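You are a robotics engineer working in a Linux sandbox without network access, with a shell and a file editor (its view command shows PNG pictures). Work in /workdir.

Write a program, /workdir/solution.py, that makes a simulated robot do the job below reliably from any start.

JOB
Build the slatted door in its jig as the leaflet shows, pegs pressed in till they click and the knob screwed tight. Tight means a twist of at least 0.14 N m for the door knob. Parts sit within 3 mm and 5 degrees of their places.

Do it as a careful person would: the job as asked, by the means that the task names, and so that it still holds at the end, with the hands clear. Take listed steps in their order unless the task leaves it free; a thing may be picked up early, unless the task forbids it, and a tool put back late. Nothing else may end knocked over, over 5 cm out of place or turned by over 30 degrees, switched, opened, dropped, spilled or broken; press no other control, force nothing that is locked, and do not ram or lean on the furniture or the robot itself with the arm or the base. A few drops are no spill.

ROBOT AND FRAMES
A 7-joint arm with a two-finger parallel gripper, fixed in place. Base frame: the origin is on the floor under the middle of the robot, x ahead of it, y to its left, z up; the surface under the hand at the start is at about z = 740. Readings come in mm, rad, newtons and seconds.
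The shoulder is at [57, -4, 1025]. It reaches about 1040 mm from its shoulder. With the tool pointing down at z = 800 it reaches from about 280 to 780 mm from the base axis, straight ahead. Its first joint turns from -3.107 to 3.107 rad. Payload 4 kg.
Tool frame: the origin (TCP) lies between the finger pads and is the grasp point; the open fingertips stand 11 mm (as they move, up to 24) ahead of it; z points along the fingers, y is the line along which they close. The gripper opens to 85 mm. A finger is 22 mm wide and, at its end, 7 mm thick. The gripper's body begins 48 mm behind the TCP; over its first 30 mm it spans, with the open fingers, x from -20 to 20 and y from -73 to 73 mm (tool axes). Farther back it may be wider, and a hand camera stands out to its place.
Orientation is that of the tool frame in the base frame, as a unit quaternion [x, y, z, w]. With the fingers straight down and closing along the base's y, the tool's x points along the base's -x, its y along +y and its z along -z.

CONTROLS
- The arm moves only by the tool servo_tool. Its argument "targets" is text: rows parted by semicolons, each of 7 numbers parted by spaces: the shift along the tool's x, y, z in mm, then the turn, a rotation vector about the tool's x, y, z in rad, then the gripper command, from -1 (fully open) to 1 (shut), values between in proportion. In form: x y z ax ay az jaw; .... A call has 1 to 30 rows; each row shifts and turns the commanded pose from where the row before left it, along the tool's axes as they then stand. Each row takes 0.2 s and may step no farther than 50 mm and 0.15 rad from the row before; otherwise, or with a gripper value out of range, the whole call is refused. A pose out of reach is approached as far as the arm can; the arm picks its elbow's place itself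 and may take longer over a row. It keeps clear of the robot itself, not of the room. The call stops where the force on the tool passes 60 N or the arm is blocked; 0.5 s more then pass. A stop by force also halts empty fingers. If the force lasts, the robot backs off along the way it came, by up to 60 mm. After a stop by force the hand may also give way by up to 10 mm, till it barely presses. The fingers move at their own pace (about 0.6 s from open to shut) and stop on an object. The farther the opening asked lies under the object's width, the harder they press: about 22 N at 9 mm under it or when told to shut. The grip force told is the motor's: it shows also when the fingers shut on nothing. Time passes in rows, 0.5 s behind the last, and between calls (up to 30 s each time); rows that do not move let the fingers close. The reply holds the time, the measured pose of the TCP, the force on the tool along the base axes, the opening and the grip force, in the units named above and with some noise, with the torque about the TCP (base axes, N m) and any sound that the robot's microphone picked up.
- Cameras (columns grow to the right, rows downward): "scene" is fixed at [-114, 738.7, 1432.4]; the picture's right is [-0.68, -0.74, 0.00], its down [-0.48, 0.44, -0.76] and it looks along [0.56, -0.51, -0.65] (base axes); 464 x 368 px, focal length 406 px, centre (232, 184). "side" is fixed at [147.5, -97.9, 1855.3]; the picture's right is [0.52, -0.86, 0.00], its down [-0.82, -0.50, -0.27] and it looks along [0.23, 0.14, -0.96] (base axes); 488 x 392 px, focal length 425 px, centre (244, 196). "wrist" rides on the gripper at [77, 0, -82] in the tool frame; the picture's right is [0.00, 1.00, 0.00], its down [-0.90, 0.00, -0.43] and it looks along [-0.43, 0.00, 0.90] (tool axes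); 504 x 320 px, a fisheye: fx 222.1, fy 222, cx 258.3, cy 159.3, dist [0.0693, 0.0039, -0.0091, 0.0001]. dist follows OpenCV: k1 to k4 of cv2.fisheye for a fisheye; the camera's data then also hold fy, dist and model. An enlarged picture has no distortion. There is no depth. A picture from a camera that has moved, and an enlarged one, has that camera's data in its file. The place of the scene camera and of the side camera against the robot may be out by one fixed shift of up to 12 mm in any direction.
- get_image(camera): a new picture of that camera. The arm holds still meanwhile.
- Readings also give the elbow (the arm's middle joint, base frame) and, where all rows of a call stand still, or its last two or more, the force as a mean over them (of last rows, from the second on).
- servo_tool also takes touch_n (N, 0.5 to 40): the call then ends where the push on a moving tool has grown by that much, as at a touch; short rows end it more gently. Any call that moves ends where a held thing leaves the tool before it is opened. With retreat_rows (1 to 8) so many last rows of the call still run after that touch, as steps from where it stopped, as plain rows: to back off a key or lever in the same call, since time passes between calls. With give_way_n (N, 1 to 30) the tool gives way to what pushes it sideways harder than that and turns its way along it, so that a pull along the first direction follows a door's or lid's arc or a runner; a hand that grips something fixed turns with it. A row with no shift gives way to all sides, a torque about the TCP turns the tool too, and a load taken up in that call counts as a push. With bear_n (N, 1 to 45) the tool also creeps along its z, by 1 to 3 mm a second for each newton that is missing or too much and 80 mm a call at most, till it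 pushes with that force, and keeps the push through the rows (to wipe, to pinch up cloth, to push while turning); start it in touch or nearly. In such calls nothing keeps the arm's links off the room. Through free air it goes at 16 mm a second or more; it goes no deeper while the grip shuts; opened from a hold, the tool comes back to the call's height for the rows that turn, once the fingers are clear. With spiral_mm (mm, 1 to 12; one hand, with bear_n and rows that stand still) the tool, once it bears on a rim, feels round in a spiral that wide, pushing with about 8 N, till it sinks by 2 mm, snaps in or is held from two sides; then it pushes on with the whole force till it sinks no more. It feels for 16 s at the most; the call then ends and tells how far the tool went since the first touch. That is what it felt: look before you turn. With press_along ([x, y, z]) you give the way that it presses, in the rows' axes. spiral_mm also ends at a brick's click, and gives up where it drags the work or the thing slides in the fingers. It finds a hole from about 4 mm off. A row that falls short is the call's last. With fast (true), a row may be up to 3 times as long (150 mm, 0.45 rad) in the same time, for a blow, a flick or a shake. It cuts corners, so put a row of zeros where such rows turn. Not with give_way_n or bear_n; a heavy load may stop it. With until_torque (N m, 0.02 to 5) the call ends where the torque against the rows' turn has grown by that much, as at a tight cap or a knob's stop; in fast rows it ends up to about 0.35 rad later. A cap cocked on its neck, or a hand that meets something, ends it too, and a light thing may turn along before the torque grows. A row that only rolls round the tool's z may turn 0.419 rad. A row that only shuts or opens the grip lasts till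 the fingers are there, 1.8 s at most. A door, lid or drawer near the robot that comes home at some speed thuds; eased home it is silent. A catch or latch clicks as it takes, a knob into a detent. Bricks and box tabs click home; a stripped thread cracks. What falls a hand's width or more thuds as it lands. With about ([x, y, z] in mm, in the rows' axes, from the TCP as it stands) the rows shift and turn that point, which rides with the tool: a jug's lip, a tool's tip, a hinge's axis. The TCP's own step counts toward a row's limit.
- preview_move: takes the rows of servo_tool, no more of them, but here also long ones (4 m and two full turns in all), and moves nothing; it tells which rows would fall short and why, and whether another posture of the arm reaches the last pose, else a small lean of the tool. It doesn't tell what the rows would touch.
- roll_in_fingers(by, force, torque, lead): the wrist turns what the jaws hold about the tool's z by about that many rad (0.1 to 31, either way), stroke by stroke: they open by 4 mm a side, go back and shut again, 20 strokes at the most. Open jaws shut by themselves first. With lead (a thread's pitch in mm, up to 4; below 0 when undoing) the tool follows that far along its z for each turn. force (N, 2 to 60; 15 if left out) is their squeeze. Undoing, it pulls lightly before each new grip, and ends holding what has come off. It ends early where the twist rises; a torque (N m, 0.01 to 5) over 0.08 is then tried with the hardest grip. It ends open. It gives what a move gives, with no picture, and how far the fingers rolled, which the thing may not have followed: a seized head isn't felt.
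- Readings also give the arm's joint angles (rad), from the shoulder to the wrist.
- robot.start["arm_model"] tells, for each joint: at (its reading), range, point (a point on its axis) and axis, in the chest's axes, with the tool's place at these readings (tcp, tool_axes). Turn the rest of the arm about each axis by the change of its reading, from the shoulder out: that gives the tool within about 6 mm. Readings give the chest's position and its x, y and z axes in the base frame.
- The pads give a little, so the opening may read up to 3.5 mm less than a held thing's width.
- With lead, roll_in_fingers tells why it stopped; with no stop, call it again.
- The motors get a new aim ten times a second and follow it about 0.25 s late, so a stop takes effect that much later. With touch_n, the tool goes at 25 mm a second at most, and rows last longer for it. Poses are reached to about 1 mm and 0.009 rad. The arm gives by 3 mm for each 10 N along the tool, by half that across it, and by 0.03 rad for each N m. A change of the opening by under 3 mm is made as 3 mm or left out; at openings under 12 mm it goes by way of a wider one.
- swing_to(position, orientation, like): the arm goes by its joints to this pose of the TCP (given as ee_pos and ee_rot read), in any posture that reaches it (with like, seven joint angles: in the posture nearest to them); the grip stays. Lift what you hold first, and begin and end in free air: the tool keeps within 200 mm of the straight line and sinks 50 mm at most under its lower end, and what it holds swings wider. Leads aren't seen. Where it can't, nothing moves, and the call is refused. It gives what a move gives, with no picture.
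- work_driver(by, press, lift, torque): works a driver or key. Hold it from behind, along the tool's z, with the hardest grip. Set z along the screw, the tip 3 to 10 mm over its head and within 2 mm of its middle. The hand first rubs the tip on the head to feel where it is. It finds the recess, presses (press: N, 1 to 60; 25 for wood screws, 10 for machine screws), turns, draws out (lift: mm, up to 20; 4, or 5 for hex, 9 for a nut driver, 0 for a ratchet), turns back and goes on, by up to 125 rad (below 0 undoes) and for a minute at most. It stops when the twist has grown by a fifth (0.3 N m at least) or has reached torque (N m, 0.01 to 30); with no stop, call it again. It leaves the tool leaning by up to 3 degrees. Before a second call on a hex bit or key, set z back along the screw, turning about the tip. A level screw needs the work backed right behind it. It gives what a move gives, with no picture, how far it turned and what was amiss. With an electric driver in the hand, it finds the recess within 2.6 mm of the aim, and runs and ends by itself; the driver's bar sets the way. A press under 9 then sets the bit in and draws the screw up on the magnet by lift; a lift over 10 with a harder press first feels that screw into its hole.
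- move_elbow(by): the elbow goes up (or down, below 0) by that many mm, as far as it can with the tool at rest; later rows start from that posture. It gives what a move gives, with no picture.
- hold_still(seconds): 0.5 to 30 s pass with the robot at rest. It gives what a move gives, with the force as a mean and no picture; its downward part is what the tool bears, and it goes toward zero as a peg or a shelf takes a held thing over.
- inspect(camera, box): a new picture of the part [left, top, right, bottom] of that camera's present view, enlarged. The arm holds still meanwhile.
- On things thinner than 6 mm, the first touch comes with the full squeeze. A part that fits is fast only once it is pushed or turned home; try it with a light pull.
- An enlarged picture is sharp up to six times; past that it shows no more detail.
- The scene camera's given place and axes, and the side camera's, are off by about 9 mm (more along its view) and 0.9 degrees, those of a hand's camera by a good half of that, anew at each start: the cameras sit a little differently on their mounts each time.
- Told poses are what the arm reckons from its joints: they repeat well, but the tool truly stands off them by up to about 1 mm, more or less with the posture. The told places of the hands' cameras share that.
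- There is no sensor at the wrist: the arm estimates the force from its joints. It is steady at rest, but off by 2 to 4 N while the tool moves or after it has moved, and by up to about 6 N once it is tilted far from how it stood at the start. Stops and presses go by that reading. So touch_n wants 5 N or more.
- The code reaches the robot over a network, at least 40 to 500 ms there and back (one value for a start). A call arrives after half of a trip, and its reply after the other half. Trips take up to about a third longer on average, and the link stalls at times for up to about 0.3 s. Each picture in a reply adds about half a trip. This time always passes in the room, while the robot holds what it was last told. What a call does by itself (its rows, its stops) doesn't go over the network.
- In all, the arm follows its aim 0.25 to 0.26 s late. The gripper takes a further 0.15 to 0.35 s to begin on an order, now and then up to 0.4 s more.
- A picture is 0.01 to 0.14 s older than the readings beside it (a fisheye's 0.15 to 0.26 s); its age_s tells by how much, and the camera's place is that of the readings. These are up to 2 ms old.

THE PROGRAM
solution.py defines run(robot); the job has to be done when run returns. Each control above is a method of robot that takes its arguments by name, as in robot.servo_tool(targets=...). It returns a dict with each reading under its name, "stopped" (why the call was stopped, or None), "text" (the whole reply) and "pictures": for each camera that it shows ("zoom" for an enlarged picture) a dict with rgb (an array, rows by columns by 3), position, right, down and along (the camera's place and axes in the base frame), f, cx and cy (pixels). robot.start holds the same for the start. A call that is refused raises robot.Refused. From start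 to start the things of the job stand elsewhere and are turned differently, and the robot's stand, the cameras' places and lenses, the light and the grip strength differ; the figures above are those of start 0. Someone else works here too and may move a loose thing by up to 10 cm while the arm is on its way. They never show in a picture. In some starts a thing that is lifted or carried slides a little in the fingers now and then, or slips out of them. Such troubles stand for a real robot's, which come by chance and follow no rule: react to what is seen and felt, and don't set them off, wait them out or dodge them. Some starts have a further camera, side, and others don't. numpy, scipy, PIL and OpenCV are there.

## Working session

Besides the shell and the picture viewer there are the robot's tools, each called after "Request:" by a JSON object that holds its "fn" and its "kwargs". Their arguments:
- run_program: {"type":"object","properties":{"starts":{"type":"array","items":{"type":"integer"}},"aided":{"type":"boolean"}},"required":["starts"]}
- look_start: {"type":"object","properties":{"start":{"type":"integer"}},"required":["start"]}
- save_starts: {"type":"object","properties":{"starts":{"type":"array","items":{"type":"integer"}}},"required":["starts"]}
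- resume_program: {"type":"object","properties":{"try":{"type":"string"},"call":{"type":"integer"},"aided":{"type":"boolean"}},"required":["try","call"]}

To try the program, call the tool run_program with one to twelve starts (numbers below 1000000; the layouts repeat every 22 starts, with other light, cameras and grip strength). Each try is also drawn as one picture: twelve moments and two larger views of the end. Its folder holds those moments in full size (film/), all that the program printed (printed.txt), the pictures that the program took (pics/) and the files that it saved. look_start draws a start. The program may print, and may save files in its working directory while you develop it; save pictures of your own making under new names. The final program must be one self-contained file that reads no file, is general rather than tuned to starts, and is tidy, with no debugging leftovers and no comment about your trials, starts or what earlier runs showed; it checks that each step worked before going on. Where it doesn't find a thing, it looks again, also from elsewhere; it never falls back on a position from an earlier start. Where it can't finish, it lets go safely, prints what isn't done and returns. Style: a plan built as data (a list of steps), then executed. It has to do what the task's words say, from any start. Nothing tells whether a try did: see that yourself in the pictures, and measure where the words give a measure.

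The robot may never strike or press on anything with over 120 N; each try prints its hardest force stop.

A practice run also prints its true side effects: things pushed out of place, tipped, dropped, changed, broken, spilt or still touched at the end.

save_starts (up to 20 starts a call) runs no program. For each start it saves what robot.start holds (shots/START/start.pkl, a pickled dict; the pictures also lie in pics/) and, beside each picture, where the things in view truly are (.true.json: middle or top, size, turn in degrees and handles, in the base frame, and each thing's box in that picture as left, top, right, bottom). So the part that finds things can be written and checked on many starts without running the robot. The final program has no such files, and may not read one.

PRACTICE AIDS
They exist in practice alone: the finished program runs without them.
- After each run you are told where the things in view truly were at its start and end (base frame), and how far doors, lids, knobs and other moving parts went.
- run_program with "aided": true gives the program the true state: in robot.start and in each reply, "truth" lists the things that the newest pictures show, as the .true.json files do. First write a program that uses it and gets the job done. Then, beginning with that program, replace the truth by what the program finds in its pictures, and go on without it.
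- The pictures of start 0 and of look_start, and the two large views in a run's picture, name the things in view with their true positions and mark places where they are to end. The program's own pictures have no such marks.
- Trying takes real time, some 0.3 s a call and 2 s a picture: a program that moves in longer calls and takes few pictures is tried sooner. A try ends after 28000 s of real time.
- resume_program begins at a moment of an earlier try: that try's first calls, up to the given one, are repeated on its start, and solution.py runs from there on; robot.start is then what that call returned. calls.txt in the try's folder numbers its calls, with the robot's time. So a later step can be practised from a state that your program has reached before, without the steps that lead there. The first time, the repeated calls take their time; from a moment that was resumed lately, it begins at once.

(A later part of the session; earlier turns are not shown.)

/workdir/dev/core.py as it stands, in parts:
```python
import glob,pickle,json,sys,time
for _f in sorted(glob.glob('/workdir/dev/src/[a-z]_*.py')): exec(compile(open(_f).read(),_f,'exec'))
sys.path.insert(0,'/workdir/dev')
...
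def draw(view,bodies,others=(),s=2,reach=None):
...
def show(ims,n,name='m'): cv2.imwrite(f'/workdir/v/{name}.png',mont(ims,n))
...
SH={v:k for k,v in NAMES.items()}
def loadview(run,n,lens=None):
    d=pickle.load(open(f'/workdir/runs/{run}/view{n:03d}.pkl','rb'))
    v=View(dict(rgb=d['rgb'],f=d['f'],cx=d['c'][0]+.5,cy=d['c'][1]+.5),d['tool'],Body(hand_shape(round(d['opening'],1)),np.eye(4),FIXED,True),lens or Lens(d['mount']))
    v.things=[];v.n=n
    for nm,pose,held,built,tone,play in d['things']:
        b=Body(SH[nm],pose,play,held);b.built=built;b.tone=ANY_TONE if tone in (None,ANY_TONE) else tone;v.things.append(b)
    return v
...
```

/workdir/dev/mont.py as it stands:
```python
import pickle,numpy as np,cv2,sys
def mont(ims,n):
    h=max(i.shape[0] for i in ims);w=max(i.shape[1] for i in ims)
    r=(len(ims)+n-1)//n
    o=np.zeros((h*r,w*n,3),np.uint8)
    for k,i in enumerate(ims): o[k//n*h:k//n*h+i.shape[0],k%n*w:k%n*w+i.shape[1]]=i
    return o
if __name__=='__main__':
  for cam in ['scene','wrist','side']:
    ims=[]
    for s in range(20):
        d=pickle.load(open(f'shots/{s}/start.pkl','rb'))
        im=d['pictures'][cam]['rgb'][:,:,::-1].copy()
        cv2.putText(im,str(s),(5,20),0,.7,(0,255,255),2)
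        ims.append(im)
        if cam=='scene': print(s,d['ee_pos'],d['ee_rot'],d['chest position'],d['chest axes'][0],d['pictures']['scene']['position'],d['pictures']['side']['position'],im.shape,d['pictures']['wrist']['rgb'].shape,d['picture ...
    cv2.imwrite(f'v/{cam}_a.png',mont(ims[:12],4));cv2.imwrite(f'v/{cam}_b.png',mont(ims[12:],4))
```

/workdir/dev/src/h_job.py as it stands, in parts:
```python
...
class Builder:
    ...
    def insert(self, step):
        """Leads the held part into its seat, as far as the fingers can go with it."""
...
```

Request:
{"fn": "run_program", "kwargs": {"starts": [0,2,3,4,7,8], "aided": true}}

```text
start 0: the program ran to its end; ended at 1085 s after 458 calls; force stops 0; side effects: none; picture: runs/020_start0/film.png
truly, at the start (base frame, mm): knob stile middle [430.0, 265.0, 761.0], turned -3.0 degrees; hinge stile middle [410.0, 340.0, 760.0], turned -2.0 degrees; narrow door rail middle [359.0, 413.0, 755.0], turned -91.0 degrees; wide door rail middle [374.0, 535.0, 755.0], turned -118.0 degrees; door slat middle [630.0, -135.0, 762.0], turned -92.0 degrees; door slat middle [630.0, -170.0, 762.0], turned -92.0 degrees; door slat middle [631.0, -205.0, 762.0], turned -89.0 degrees; door slat middle [632.0, -240.0, 762.0], turned -89.0 degrees; door slat middle [632.0, -275.0, 762.0], turned -89.0 degrees; door slat middle [633.0, -310.0, 762.0], turned -89.0 degrees; door slat middle [633.0, -345.0, 762.0], turned -90.0 degrees; cover strip middle [335.0, -232.0, 745.0], turned -86.0 degrees; cover strip middle [407.0, -256.0, 745.0], turned -84.0 degrees; walnut peg middle [706.0, 504.0, 747.0], turned 60.0 degrees; walnut peg middle [683.0, 550.0, 747.0], turned -8.0 degrees; walnut peg middle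 [648.0, 373.0, 747.0], turned -135.0 degrees
truly, at the end (base frame, mm): knob stile middle [346.0, 45.0, 772.0], turned -90.0 degrees; hinge stile middle [523.0, 45.0, 772.0], turned -90.0 degrees; narrow door rail middle [433.0, 166.0, 767.0], turned 90.0 degrees; wide door rail middle [433.0, -71.0, 767.0], turned 90.0 degrees; door slat middle [433.0, 128.0, 769.0], turned 90.0 degrees; door slat middle [433.0, 102.0, 769.0], turned 90.0 degrees; door slat middle [433.0, 76.0, 769.0], turned 90.0 degrees; door slat middle [433.0, 50.0, 769.0], turned 90.0 degrees; door slat middle [433.0, 24.0, 769.0], turned 90.0 degrees; door slat middle [433.0, -2.0, 769.0], turned 90.0 degrees; door slat middle [433.0, -28.0, 769.0], turned 90.0 degrees; cover strip middle [510.0, 49.0, 787.0], turned -90.0 degrees; cover strip middle [356.0, 50.0, 787.0], turned 90.0 degrees; walnut peg middle [345.0, 166.0, 774.0], turned 11.0 degrees; walnut peg middle [346.0, -71.0, 774.0], turned 12.0 degrees; walnut peg middle [520.0, -71.0, 774.0], turned -126.0 degrees
The door is built.

start 2: the program ran to its end; ended at 1153 s after 456 calls; force stops 0; side effects: none; picture: runs/020_start2/film.png
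truly, at the start (base frame, mm): knob stile middle [461.0, 115.0, 761.0], turned -3.0 degrees; hinge stile middle [457.0, 206.0, 759.0], turned -179.0 degrees; narrow door rail middle [423.0, 279.0, 755.0], turned -91.0 degrees; wide door rail middle [432.0, 376.0, 755.0], turned 74.0 degrees; door slat middle [577.0, -346.0, 762.0], turned -140.0 degrees; door slat middle [588.0, -379.0, 762.0], turned -140.0 degrees; door slat middle [598.0, -413.0, 762.0], turned -140.0 degrees; door slat middle [608.0, -446.0, 762.0], turned -140.0 degrees; door slat middle [619.0, -479.0, 762.0], turned -140.0 degrees; door slat middle [629.0, -513.0, 762.0], turned -140.0 degrees; door slat middle [639.0, -546.0, 762.0], turned -140.0 degrees; cover strip middle [381.0, -440.0, 745.0], turned -83.0 degrees; cover strip middle [443.0, -430.0, 745.0], turned -83.0 degrees; walnut peg middle [796.0, 214.0, 747.0], turned 26.0 degrees; walnut peg middle [681.0, 3.0, 747.0], turned -112.0 degrees; walnut peg middle [724.0, 84.0, 747.0], turned 125.0 degrees
truly, at the end (base frame, mm): knob stile middle [396.0, -105.0, 772.0], turned -90.0 degrees; hinge stile middle [573.0, -105.0, 771.0], turned -90.0 degrees; narrow door rail middle [483.0, 16.0, 767.0], turned -90.0 degrees; wide door rail middle [484.0, -221.0, 767.0], turned 90.0 degrees; door slat middle [483.0, -22.0, 769.0], turned 90.0 degrees; door slat middle [483.0, -48.0, 769.0], turned 90.0 degrees; door slat middle [483.0, -74.0, 769.0], turned 90.0 degrees; door slat middle [483.0, -100.0, 769.0], turned 90.0 degrees; door slat middle [483.0, -126.0, 769.0], turned 90.0 degrees; door slat middle [483.0, -152.0, 769.0], turned 90.0 degrees; door slat middle [483.0, -178.0, 769.0], turned 90.0 degrees; cover strip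 middle [560.0, -100.0, 787.0], turned -90.0 degrees; cover strip middle [407.0, -100.0, 787.0], turned 90.0 degrees; walnut peg middle [570.0, -221.0, 774.0], turned 102.0 degrees; walnut peg middle [396.0, 16.0, 774.0], turned -12.0 degrees; walnut peg middle [397.0, -221.0, 774.0], turned 13.0 degrees
screw on the knob: the part did not go in as it was held
The door is built.

start 3: the program ran to its end; ended at 1047 s after 434 calls; force stops 0; side effects: none; picture: runs/020_start3/film.png
truly, at the start (base frame, mm): knob stile middle [490.0, 175.0, 761.0], turned -4.0 degrees; hinge stile middle [473.0, 251.0, 760.0], turned 0.0 degrees; narrow door rail middle [424.0, 322.0, 755.0], turned -88.0 degrees; wide door rail middle [480.0, 483.0, 755.0], turned 111.0 degrees; door slat middle [610.0, -296.0, 762.0], turned -158.0 degrees; door slat middle [611.0, -331.0, 762.0], turned -158.0 degrees; door slat middle [611.0, -366.0, 762.0], turned -157.0 degrees; door slat middle [611.0, -401.0, 762.0], turned -157.0 degrees; door slat middle [612.0, -436.0, 762.0], turned -157.0 degrees; door slat middle [612.0, -471.0, 762.0], turned -157.0 degrees; door slat middle [613.0, -506.0, 762.0], turned -157.0 degrees; cover strip middle [335.0, -480.0, 745.0], turned 108.0 degrees; cover strip middle [308.0, -265.0, 745.0], turned -96.0 degrees; walnut peg middle [747.0, 372.0, 747.0], turned -2.0 degrees; walnut peg middle [666.0, 295.0, 747.0], turned 69.0 degrees; walnut peg middle [648.0, 458.0, 747.0], turned 31.0 degrees
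truly, at the end (base frame, mm): knob stile middle [396.0, -55.0, 772.0], turned -90.0 degrees; hinge stile middle [573.0, -55.0, 772.0], turned -90.0 degrees; narrow door rail middle [483.0, 66.0, 767.0], turned -90.0 degrees; wide door rail middle [483.0, -171.0, 767.0], turned 90.0 degrees; door slat middle [483.0, 28.0, 769.0], turned 90.0 degrees; door slat middle [483.0, 2.0, 769.0], turned 90.0 degrees; door slat middle [483.0, -24.0, 769.0], turned 90.0 degrees; door slat middle [483.0, -50.0, 769.0], turned 90.0 degrees; door slat middle [483.0, -76.0, 769.0], turned 90.0 degrees; door slat middle [483.0, -102.0, 769.0], turned 90.0 degrees; door slat middle [483.0, -128.0, 769.0], turned 90.0 degrees; cover strip middle [406.0, -50.0, 787.0], turned 90.0 degrees; cover strip middle [560.0, -50.0, 787.0], turned -90.0 degrees; walnut peg middle [396.0, -171.0, 774.0], turned -52.0 degrees; walnut peg middle [396.0, 66.0, 774.0], turned -42.0 degrees; walnut peg middle [570.0, 66.0, 774.0], turned -70.0 degrees
The door is built.

start 4: the program ran to its end; ended at 1153 s after 444 calls; force stops 0; side effects: none; picture: runs/020_start4/film.png
truly, at the start (base frame, mm): knob stile middle [548.0, 123.0, 761.0], turned -3.0 degrees; hinge stile middle [473.0, 201.0, 760.0], turned 0.0 degrees; narrow door rail middle [409.0, 298.0, 755.0], turned -88.0 degrees; wide door rail middle [438.0, 377.0, 755.0], turned -87.0 degrees; door slat middle [552.0, -315.0, 762.0], turned -158.0 degrees; door slat middle [555.0, -350.0, 762.0], turned -158.0 degrees; door slat middle [557.0, -385.0, 762.0], turned -157.0 degrees; door slat middle [560.0, -420.0, 762.0], turned -157.0 degrees; door slat middle [563.0, -455.0, 762.0], turned -157.0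 degrees; door slat middle [565.0, -490.0, 762.0], turned -157.0 degrees; door slat middle [568.0, -525.0, 762.0], turned -157.0 degrees; cover strip middle [582.0, -614.0, 745.0], turned 5.0 degrees; cover strip middle [440.0, -449.0, 745.0], turned 93.0 degrees; walnut peg middle [586.0, 451.0, 747.0], turned 131.0 degrees; walnut peg middle [623.0, 421.0, 747.0], turned 147.0 degrees; walnut peg middle [786.0, 279.0, 747.0], turned -94.0 degrees
truly, at the end (base frame, mm): knob stile middle [396.0, -104.0, 772.0], turned -90.0 degrees; hinge stile middle [573.0, -105.0, 772.0], turned -90.0 degrees; narrow door rail middle [483.0, 16.0, 767.0], turned -90.0 degrees; wide door rail middle [483.0, -221.0, 767.0], turned 90.0 degrees; door slat middle [483.0, -22.0, 769.0], turned 90.0 degrees; door slat middle [483.0, -48.0, 769.0], turned 90.0 degrees; door slat middle [483.0, -74.0, 769.0], turned 90.0 degrees; door slat middle [482.0, -100.0, 769.0], turned 90.0 degrees; door slat middle [483.0, -126.0, 769.0], turned 90.0 degrees; door slat middle [483.0, -152.0, 769.0], turned 90.0 degrees; door slat middle [483.0, -191.0, 783.0], turned 64.0 degrees; cover strip middle [405.0, -99.0, 787.0], turned 90.0 degrees; cover strip middle [560.0, -99.0, 787.0], turned 90.0 degrees; walnut peg middle [396.0, 17.0, 774.0], turned 12.0 degrees; walnut peg middle [570.0, 16.0, 774.0], turned -47.0 degrees; walnut peg middle [570.0, -221.0, 774.0], turned -104.0 degrees
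The door is built.

start 7: the program ran to its end; ended at 973 s after 396 calls; force stops 0; side effects: none; picture: runs/020_start7/film.png
truly, at the start (base frame, mm): knob stile middle [577.0, 259.0, 761.0], turned 0.0 degrees; hinge stile middle [526.0, 329.0, 760.0], turned -1.0 degrees; narrow door rail middle [527.0, 397.0, 755.0], turned -88.0 degrees; wide door rail middle [519.0, 496.0, 755.0], turned -84.0 degrees; door slat middle [722.0, -168.0, 762.0], turned -76.0 degrees; door slat middle [711.0, -201.0, 762.0], turned -76.0 degrees; door slat middle [701.0, -235.0, 762.0], turned -76.0 degrees; door slat middle [691.0, -268.0, 762.0], turned -76.0 degrees; door slat middle [680.0, -302.0, 762.0], turned -76.0 degrees; door slat middle [670.0, -335.0, 762.0], turned -76.0 degrees; door slat middle [660.0, -369.0, 762.0], turned -73.0 degrees; cover strip middle [634.0, -488.0, 745.0], turned 5.0 degrees; cover strip middle [502.0, -251.0, 745.0], turned -116.0 degrees; walnut peg middle [627.0, 612.0, 747.0], turned 76.0 degrees; walnut peg middle [743.0, 195.0, 748.0], turned 3.0 degrees; walnut peg middle [809.0, 425.0, 747.0], turned 36.0 degrees
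truly, at the end (base frame, mm): knob stile middle [496.0, 45.0, 772.0], turned -90.0 degrees; hinge stile middle [673.0, 46.0, 771.0], turned -90.0 degrees; narrow door rail middle [583.0, 166.0, 767.0], turned -90.0 degrees; wide door rail middle [583.0, -71.0, 767.0], turned -90.0 degrees; door slat middle [582.0, 76.0, 769.0], turned 90.0 degrees; door slat middle [583.0, 102.0, 769.0], turned 90.0 degrees; door slat middle [582.0, 128.0, 769.0], turned 90.0 degrees; door slat middle [583.0, 50.0, 769.0], turned 90.0 degrees; door slat middle [582.0, 24.0, 769.0], turned 90.0 degrees; door slat middle [583.0, -2.0, 769.0], turned 90.0 degrees; door slat middle [583.0, -28.0, 769.0], turned 90.0 degrees; cover strip middle [505.0, 50.0, 787.0], turned -90.0 degrees; cover strip middle [660.0, 51.0, 787.0], turned -90.0 degrees; walnut peg middle [495.0, 166.0, 774.0], turned -48.0 degrees; walnut peg middle [670.0, -70.0, 774.0], turned 122.0 degrees; walnut peg middle [670.0, 167.0, 774.0], turned -79.0 degrees
The door is built.

start 8: the program ran to its end; ended at 660 s after 340 calls; force stops 0; side effects: none; picture: runs/020_start8/film.png
truly, at the start (base frame, mm): knob stile middle [611.0, 215.0, 760.0], turned -1.0 degrees; hinge stile middle [470.0, 292.0, 760.0], turned 0.0 degrees; narrow door rail middle [447.0, 380.0, 755.0], turned -90.0 degrees; wide door rail middle [412.0, 526.0, 755.0], turned 63.0 degrees; door slat middle [544.0, -225.0, 762.0], turned -158.0 degrees; door slat middle [549.0, -259.0, 762.0], turned -158.0 degrees; door slat middle [554.0, -294.0, 762.0], turned -157.0 degrees; door slat middle [560.0, -329.0, 762.0], turned -157.0 degrees; door slat middle [565.0, -363.0, 762.0], turned -157.0 degrees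; door slat middle [570.0, -398.0, 762.0], turned -157.0 degrees; door slat middle [575.0, -432.0, 762.0], turned -157.0 degrees; cover strip middle [320.0, -208.0, 745.0], turned -89.0 degrees; cover strip middle [398.0, -318.0, 745.0], turned -107.0 degrees; walnut peg middle [699.0, 301.0, 747.0], turned 142.0 degrees; walnut peg middle [640.0, 321.0, 747.0], turned 170.0 degrees; walnut peg middle [625.0, 560.0, 747.0], turned 113.0 degrees
truly, at the end (base frame, mm): knob stile middle [396.0, -5.0, 772.0], turned -90.0 degrees; hinge stile middle [572.0, -5.0, 772.0], turned -90.0 degrees; narrow door rail middle [483.0, 116.0, 767.0], turned 90.0 degrees; wide door rail middle [483.0, -121.0, 767.0], turned 90.0 degrees; door slat middle [544.0, -225.0, 762.0], turned -158.0 degrees; door slat middle [549.0, -259.0, 762.0], turned -158.0 degrees; door slat middle [554.0, -294.0, 762.0], turned -157.0 degrees; door slat middle [560.0, -329.0, 762.0], turned -157.0 degrees; door slat middle [565.0, -363.0, 762.0], turned -157.0 degrees; door slat middle [570.0, -398.0, 762.0], turned -157.0 degrees; door slat middle [575.0, -432.0, 762.0], turned -157.0 degrees; cover strip middle [320.0, -208.0, 745.0], turned -89.0 degrees; cover strip middle [398.0, -318.0, 745.0], turned -107.0 degrees; walnut peg middle [699.0, 301.0, 747.0], turned 142.0 degrees; walnut peg middle [396.0, 116.0, 778.0], turned -17.0 degrees; walnut peg middle [570.0, 116.0, 775.0], turned -110.0 degrees
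press in peg 3: the part is not in its place
press in peg 3: 50 is not a number from 0.5 to 40
press in peg 3: 50 is not a number from 0.5 to 40
press in peg 3: the fingers did not close on the part
press in peg 3: 50 is not a number from 0.5 to 40
press in peg 3: 50 is not a number from 0.5 to 40
press in peg 3: 50 is not a number from 0.5 to 40
press in peg 3: the arm stopped short (stopped in row 4: the held thing left the tool; the commanded pose is now the measured one)
Not done: press in peg 3; press in peg 4; take the frame as one piece; put in slat 1; put in slat 2; put in slat 3; put in slat 4; put in slat 5; put in slat 6; put in slat 7; pin on the hinge side's cover strip; pin on the knob side's cover strip; screw on the knob
```

View /workdir/runs/020_start4/film.png

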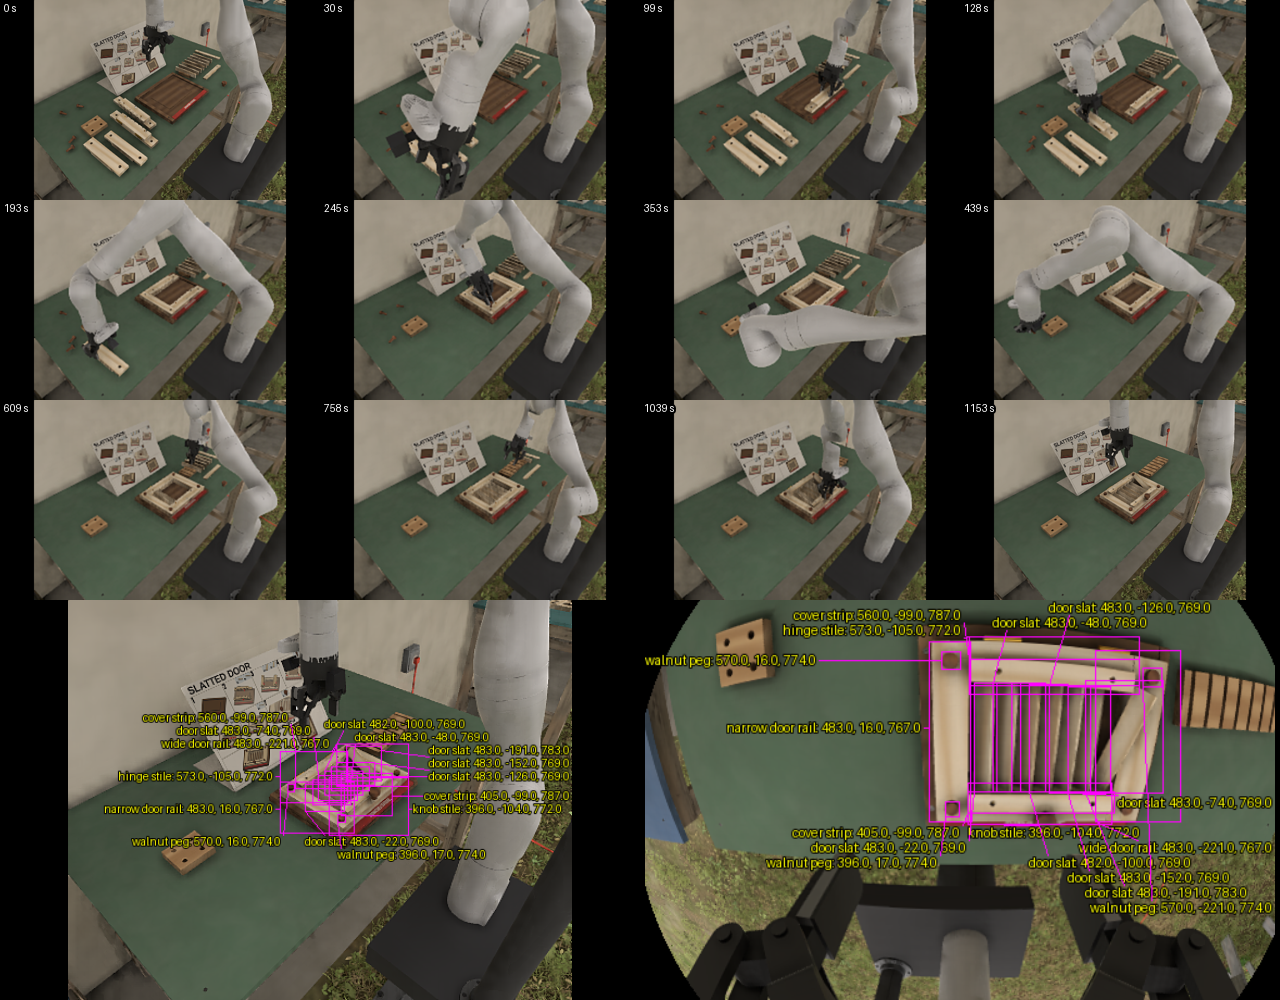

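```bash
cd /workdir/runs/020_start4; awk '/STEP 16/,0' log.txt | cut -c1-330
```

```text
   STEP 16 put in slat 7 call 326 t 750.2 real 1253
   spot SLAT 84 0.88/150 [-1.9 -0.4 0.0 | -0 0 1]
   choice 7.8 [ 6.   7.  23.5] stance [727.36  -0.81 793.73   0.12  -0.1    0.88] q [-0.86  1.2   0.    0.62 -0.14  1.23 -2.16]
   gripped 6.1 err [-0.2 0.1 0.1 | 0 1 3] [2.3 0.7 0.7]
   TRUTH before SLAT d [-2.5  0.2 -0. ] yaw 90.0 -180 tilt 50 40
   held 85 [0.54 0.67 0.58 0.67 0.63 0.67 0.61 0.68 0.56] [0.0 0.2 0.1 | 1 -3 2]
   door 85 drift [0.1 0.1 -0.2 | -0 -1 -1] FRAM 0.93/531 [ 0.   -0.23  0.01]
   down [-2.4  0.1  8.7] [-0.1 0.4 27.4 | -2 13 4] None
   TRUTH before SLAT d [-2.1  0.  -0. ] yaw 88.0 180 tilt 46 40
   held 86 [0.61 0.63 0.64 0.61 0.59 0.63 0.62 0.56 0.58] [-0.1 -0.3 -0.1 | -2 4 -8]
   proud 28.2 short 23.5
   TRUTH before SLAT d [-2.6  0.9 -0. ] yaw 89.0 -179 tilt 46 40
   held 87 [0.36 0.45 0.45 0.44 0.39 0.46 0.43 0.44 0.47] [0.1 0.2 0.1 | 1 -2 4]
   door 87 drift [0.0 0.2 -0.5 | -1 -1 -1] FRAM 0.92/534 [ 0.15 -0.13  0.01]
   down [-1.2 -0.3  5.2] [-0.5 -0.1 26.4 | -6 9 3] None
   TRUTH before SLAT d [-2.7  0.3  0.1] yaw 87.0 180 tilt 47 40
   held 88 [0.64 0.7  0.73 0.67 0.71 0.72 0.66 0.61 0.71] [-0.1 -0.2 -0.0 | -1 2 -4]
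   proud 27.0 short 23.5
   door 89 drift [-0.1 0.3 -0.4 | -1 -0 -0] FRAM 0.87/582 [0.04 0.05 0.01]
   check 89 0.78/68 [-0.0 1.4 -0.3 | -4 -1 8]
   check 89 0.78/78 [-0.6 -0.2 26.0 | -7 9 10]
   TRUTH placed SLAT d [  3.2 -15.1  21.4] yaw 85.0 -180 tilt 47 40
   misfit 2.0
   STEP 17 pin on the hinge side's cover strip call 348 t 801.6 real 1362
   spot STRIP 90 0.95/182 [0.2 0.1 0.1 | 0 0 -0]
   choice 11.2 [24.  7.  0.] stance [588.6   -0.87 765.88   0.     0.     2.48] q [-0.87  0.95  0.    1.29 -0.    0.9  -0.66]
   gripped 24.1 err [-0.3 0.3 0.2 | 1 -3 1] [2.9 1.6 0.8]
   TRUTH before STRIP d [ 0.2 -0.7 -1. ] yaw 90.0 -90 tilt 1 0
   held 91 [0.91] [0.4 0.1 -0.4 | 0 -0 -2]
   door 91 drift [-0.3 -0.1 -0.3 | -0 0 0] FRAM 0.70/216 [-0.39  0.12  0.01]
   [824.9] [560.2, -98.8, 812.1] 24.1 stopped in row 10: TOUCH
   down [1.6 2.8 2.6] [-0.6 0.2 3.7 | -0 2 3] stopped in row 10: the force on the tool changed by as much 
   TRUTH before STRIP d [-0.1  0.1 -0.7] yaw 90.0 -90 tilt 3 0
   held 92 [0.79 0.94] [-0.2 -0.0 -0.5 | 0 47 1]
   TRUTH after STRIP d [-0.1  0.1 -0.2] yaw 90.0 -90 tilt 3 3
   proud 8.5 short 0
   TRUTH before STRIP d [-0.6 -0.7 -0.1] yaw 90.0 -90 tilt 0 0
   held 93 [0.9] [0.0 0.1 -0.0 | -0 -1 -0]
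   door 93 drift [-0.0 0.0 -0.3 | -0 0 -0] FRAM 0.70/206 [-0.01 -0.05  0.01]
   [834.0] [559.8, -100.0, 811.9] 24.1 stopped in row 10: TOUCH
   down [1.  2.2 0.4] [-0.4 0.1 4.0 | 4 -6 2] stopped in row 10: the force on the tool changed by as much 
   TRUTH before STRIP d [ 0.4 -0.2 -0.4] yaw 90.0 -90 tilt 3 0
   held 94 [0.78 0.92] [-0.1 -0.0 -0.3 | 0 45 0]
   TRUTH after STRIP d [ 0.5 -0.2 -0. ] yaw 90.0 -90 tilt 3 3
   proud 9.3 short 0
   TRUTH before STRIP d [-0.5 -0.3  0.2] yaw 90.0 -90 tilt 0 0
   held 95 [0.87] [0.0 0.1 -0.0 | -0 -1 -0]
   door 95 drift [-0.1 0.1 -0.1 | -0 0 0] FRAM 0.73/189 [-0.13 -0.11  0.  ]
   [842.8] [560.2, -101.2, 811.5] 24.1 stopped in row 9: TOUCH
   down [0.7 2.6 2.4] [0.1 0.5 4.2 | 0 -7 -2] stopped in row 9: the force on the tool changed by as much a
   TRUTH before STRIP d [ 0.1  0.1 -0.4] yaw 90.0 -90 tilt 3 0
   held 96 [0.81 0.93] [-0.2 -0.1 -0.3 | -0 43 -2]
   TRUTH after STRIP d [ 0.3  0.1 -0.1] yaw 90.0 -90 tilt 3 3
   proud 9.2 short 0
   TRUTH before STRIP d [-0.1 -0.3  0.6] yaw 90.0 -90 tilt 0 0
   held 97 [0.87] [0.0 0.0 0.0 | -0 -1 -0]
   door 97 drift [-0.2 0.0 -0.3 | -1 0 0] FRAM 0.76/178 [-0.16 -0.    0.01]
   down [0.2 3.1 4.1] [-0.2 -0.0 -0.0 | 0 -1 1] None
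   TRUTH before STRIP d [ 0.7 -0.4  0.5] yaw 90.0 -90 tilt 0 0
   held 98 [0.89] [-0.0 -0.0 0.0 | 0 -0 0]
   proud 0.0 short 0
   door 99 drift [0.0 -0.1 -0.3 | -0 0 0] FRAM 0.82/291 [0.08 0.13 0.01]
   check 99 0.96/182 [-0.1 0.3 0.2 | 16 -3 0]
   check 99 0.96/182 [-0.0 0.3 0.1 | 17 -3 0]
   TRUTH placed STRIP d [ 0.2 -0.4 -0.5] yaw 90.0 -90 tilt 0 1
   door 100 drift [0.1 -0.0 -0.1 | -0 0 -0] FRAM 0.89/222 [0.08 0.02 0.  ]
   press [-4.4 -0.1 20.9] [-0.    0.09 -1.12] None
   door 101 drift [-0.1 -0.1 -0.2 | -0 -0 0] FRAM 0.73/283 [-0.09  0.11  0.01]
   press [-4.1  2.8 17.7] [-0.12 -0.3  -0.92] None
   door 102 drift [0.0 0.1 -0.2 | -1 1 -0] FRAM 0.69/269 [ 0.05 -0.12  0.01]
   check 102 0.98/173 [-0.4 -0.4 0.6 | -1 -7 2]
   check 102 0.97/173 [-0.5 -0.2 0.5 | 15 -7 2]
   TRUTH placed STRIP d [ 0.4 -0.5 -1. ] yaw 90.0 -90 tilt 0 0
   misfit 1.4
   STEP 18 pin on the knob side's cover strip call 391 t 881.2 real 1561
   spot STRIP 103 0.94/179 [1.5 -0.6 -0.0 | 0 -0 1]
   choice 8.1 [24.  7.  0.] stance [790.15  -0.9  768.14   0.53  -0.35   0.99] q [-1.12  1.34  0.    0.57 -0.68  1.08 -1.65]
   gripped 24.1 err [0.5 0.3 0.3 | -1 -1 -0] [2.6 1.8 4.4]
   TRUTH before STRIP d [ 0.6 -0.6 -0.6] yaw 90.0 -90 tilt 0 0
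   held 104 [0.69 0.7  0.69 0.47 0.59 0.59 0.59 0.31 0.15] [-0.6 0.1 -0.3 | 0 -3 0]
   door 104 drift [-0.1 -0.0 -0.2 | 0 -1 -0] FRAM 0.82/177 [0.11 0.05 0.01]
   [905.8] [406.1, -128.8, 814.7] 24.1 stopped in row 10: TOUCH
   down [-1.   2.6  2.5] [-0.9 0.1 5.1 | 3 7 5] stopped in row 10: the force on the tool changed by as much 
   TRUTH before STRIP d [2.3 0.  0.2] yaw 90.0 -90 tilt 2 1
   held 105 [0.6  0.86 0.74 0.67 0.32 0.53 0.86 0.4  0.32] [-1.0 0.1 0.4 | -1 37 -2]
   TRUTH after STRIP d [ 2.7 -0.1 -0.5] yaw 90.0 -90 tilt 2 2
   proud 7.7 short 0
   TRUTH before STRIP d [2.7 0.1 0.1] yaw 90.0 -90 tilt 4 0
   held 106 [0.19 0.54 0.54 0.39 0.23 0.39 0.52 0.28 0.1 ] [0.2 -0.2 -0.2 | -1 1 -1]
   door 106 drift [-0.0 -0.0 -0.4 | 1 -1 -0] FRAM 0.92/177 [0.34 0.06 0.01]
   down [-0.5  6.6  7.6] [-1.4 -0.0 0.4 | -2 -1 4] None
   TRUTH before STRIP d [ 1.9 -0.  -0.3] yaw 90.0 -90 tilt 0 0
   held 107 [0.83] [0.2 0.1 0.2 | 0 -7 0]
   proud 0.7 short 0
   door 108 drift [-0.2 -0.1 -0.5 | 1 -0 -0] FRAM 0.92/260 [0.2  0.14 0.02]
   check 108 0.84/179 [-0.8 0.3 0.6 | 20 4 -0]
   check 108 0.85/179 [-0.9 0.2 0.5 | 17 3 -0]
   TRUTH placed STRIP d [-0.1 -1.4 -0.7] yaw 90.0 -90 tilt 0 1
   door 109 drift [-0.3 0.3 -0.1 | -0 0 -0] FRAM 0.87/205 [-0.38 -0.35  0.  ]
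   [931.0] [407.0, -34.3, 815.6] 0.0 stopped in row 24: TOUCH
   press [0.7 0.8 1.8] [ 1.58 -0.24 -0.91] stopped in row 24: the force on the tool
   door 110 drift [-0.0 0.0 -0.2 | -0 0 -0] FRAM 0.74/225 [-0.01 -0.01  0.01]
   [941.3] [404.9, -166.2, 815.8] 0.0 stopped in row 24: TOUCH
   press [1.1 1.1 1.5] [-0.83  0.13 -0.83] stopped in row 24: the force on the tool
   door 111 drift [0.1 0.0 -0.3 | -0 -0 0] FRAM 0.79/291 [ 0.12 -0.03  0.01]
   check 111 0.89/185 [-0.3 -0.0 0.3 | -3 -7 -1]
   check 111 0.89/185 [-0.5 0.1 0.2 | 8 -6 -1]
   TRUTH placed STRIP d [ 0.3 -1.1 -0.4] yaw 90.0 -90 tilt 0 0
   misfit 1.1
   STEP 19 screw on the knob call 422 t 945.2 real 1711
   spot KNOB 112 1.00/78 [0.2 -0.2 -0.2 | -0 0 -51]
   choice 10.7 [30.  7.  3.] stance [454.65  -0.97 778.13   0.     0.     2.58] q [-0.97  0.71  0.    1.82 -0.    0.61 -0.56]
   gripped 29.9 err [-0.2 -0.5 -0.4 | 7 -1 -3] [1.6 1.1 0.4]
   TRUTH before unseen []
   held 113 [1.] [-0.7 -0.1 0.4 | -0 -8 -0]
   door 114 drift [0.3 -0.0 0.1 | -0 0 -0] FRAM 0.82/222 [-0.27 -0.25 -0.  ]
   [972.6] [383.1, -100.0, 826.3] 29.9 stopped in row 8: TOUCH
   down [2.6 1.9 0.5] [0.4 0.3 6.1 | 5 1 -2] stopped in row 8: the force on the tool changed by as much a
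   TRUTH before unseen []
   held 115 [0.97] [-0.2 -0.0 0.3 | -0 -7 -0]
   proud 6.0 short 3
   [1038.8] [383.6, -99.3, 824.2] 44.3 fingers rolled: 17.977 | strokes: 6
   roll [-0.5 1.0 3.7 | 7 -12 875] None [ 0.38  0.58  0.93  2.19 -0.73  0.71 -2.21]
   [1099.2] [383.5, -98.9, 822.6] 44.3 fingers rolled: 13.614 | strokes: 5
   roll [-0.5 0.3 2.1 | 6 -9 -171] None [ 0.51  0.74  1.22  2.2  -0.94  0.9  -3.01]
   [1139.6] [383.1, -99.6, 822.0] 44.3 fingers rolled: 5.603 | strokes: 4 | stopped: the twist at the wrist rose to the torque asked for
   roll [-0.9 0.4 1.5 | 12 4 1063] the twist at the wrist rose to the torque asked for [ 0.34  0.58  0.91  2.19 -0.73  0.72 -2.01]
   door 116 drift [0.0 0.4 -0.2 | 0 -0 0] FRAM 0.74/395 [-0.49 -0.08  0.  ]
   check 116 0.89/73 [-1.0 0.9 -0.4 | -6 1 -1]
   check 116 0.90/74 [-1.2 1.0 -0.3 | 7 7 1062]
   TRUTH placed unseen []
   misfit 1.6
The door is built.
   END real 2634
```

```bash
cd /workdir; cat > dev/p8.py <<'E'
import sys;sys.path.insert(0,'/workdir/dev')
from core import *
ims=[]
for a in sys.argv[2:]:
    r,n=a.split(':')
    for k in n.split(','):
        v=loadview(r,int(k));sh=SH[sys.argv[1]]
        bs=[b for b in v.things if b.shape is sh and not b.built]
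        im=draw(v,bs,v.things,s=1);im=cv2.resize(im,(640,int(640*im.shape[0]/im.shape[1])),interpolation=cv2.INTER_AREA)
        cv2.putText(im,r[:3]+' '+k,(4,16),0,.5,(0,255,255),1);ims.append(im)
show(ims,3 if len(ims)>4 else 2)
E
python3 dev/p8.py SLAT 020_start4:84,85,86,87,88,89
```

```text
(no output)
```

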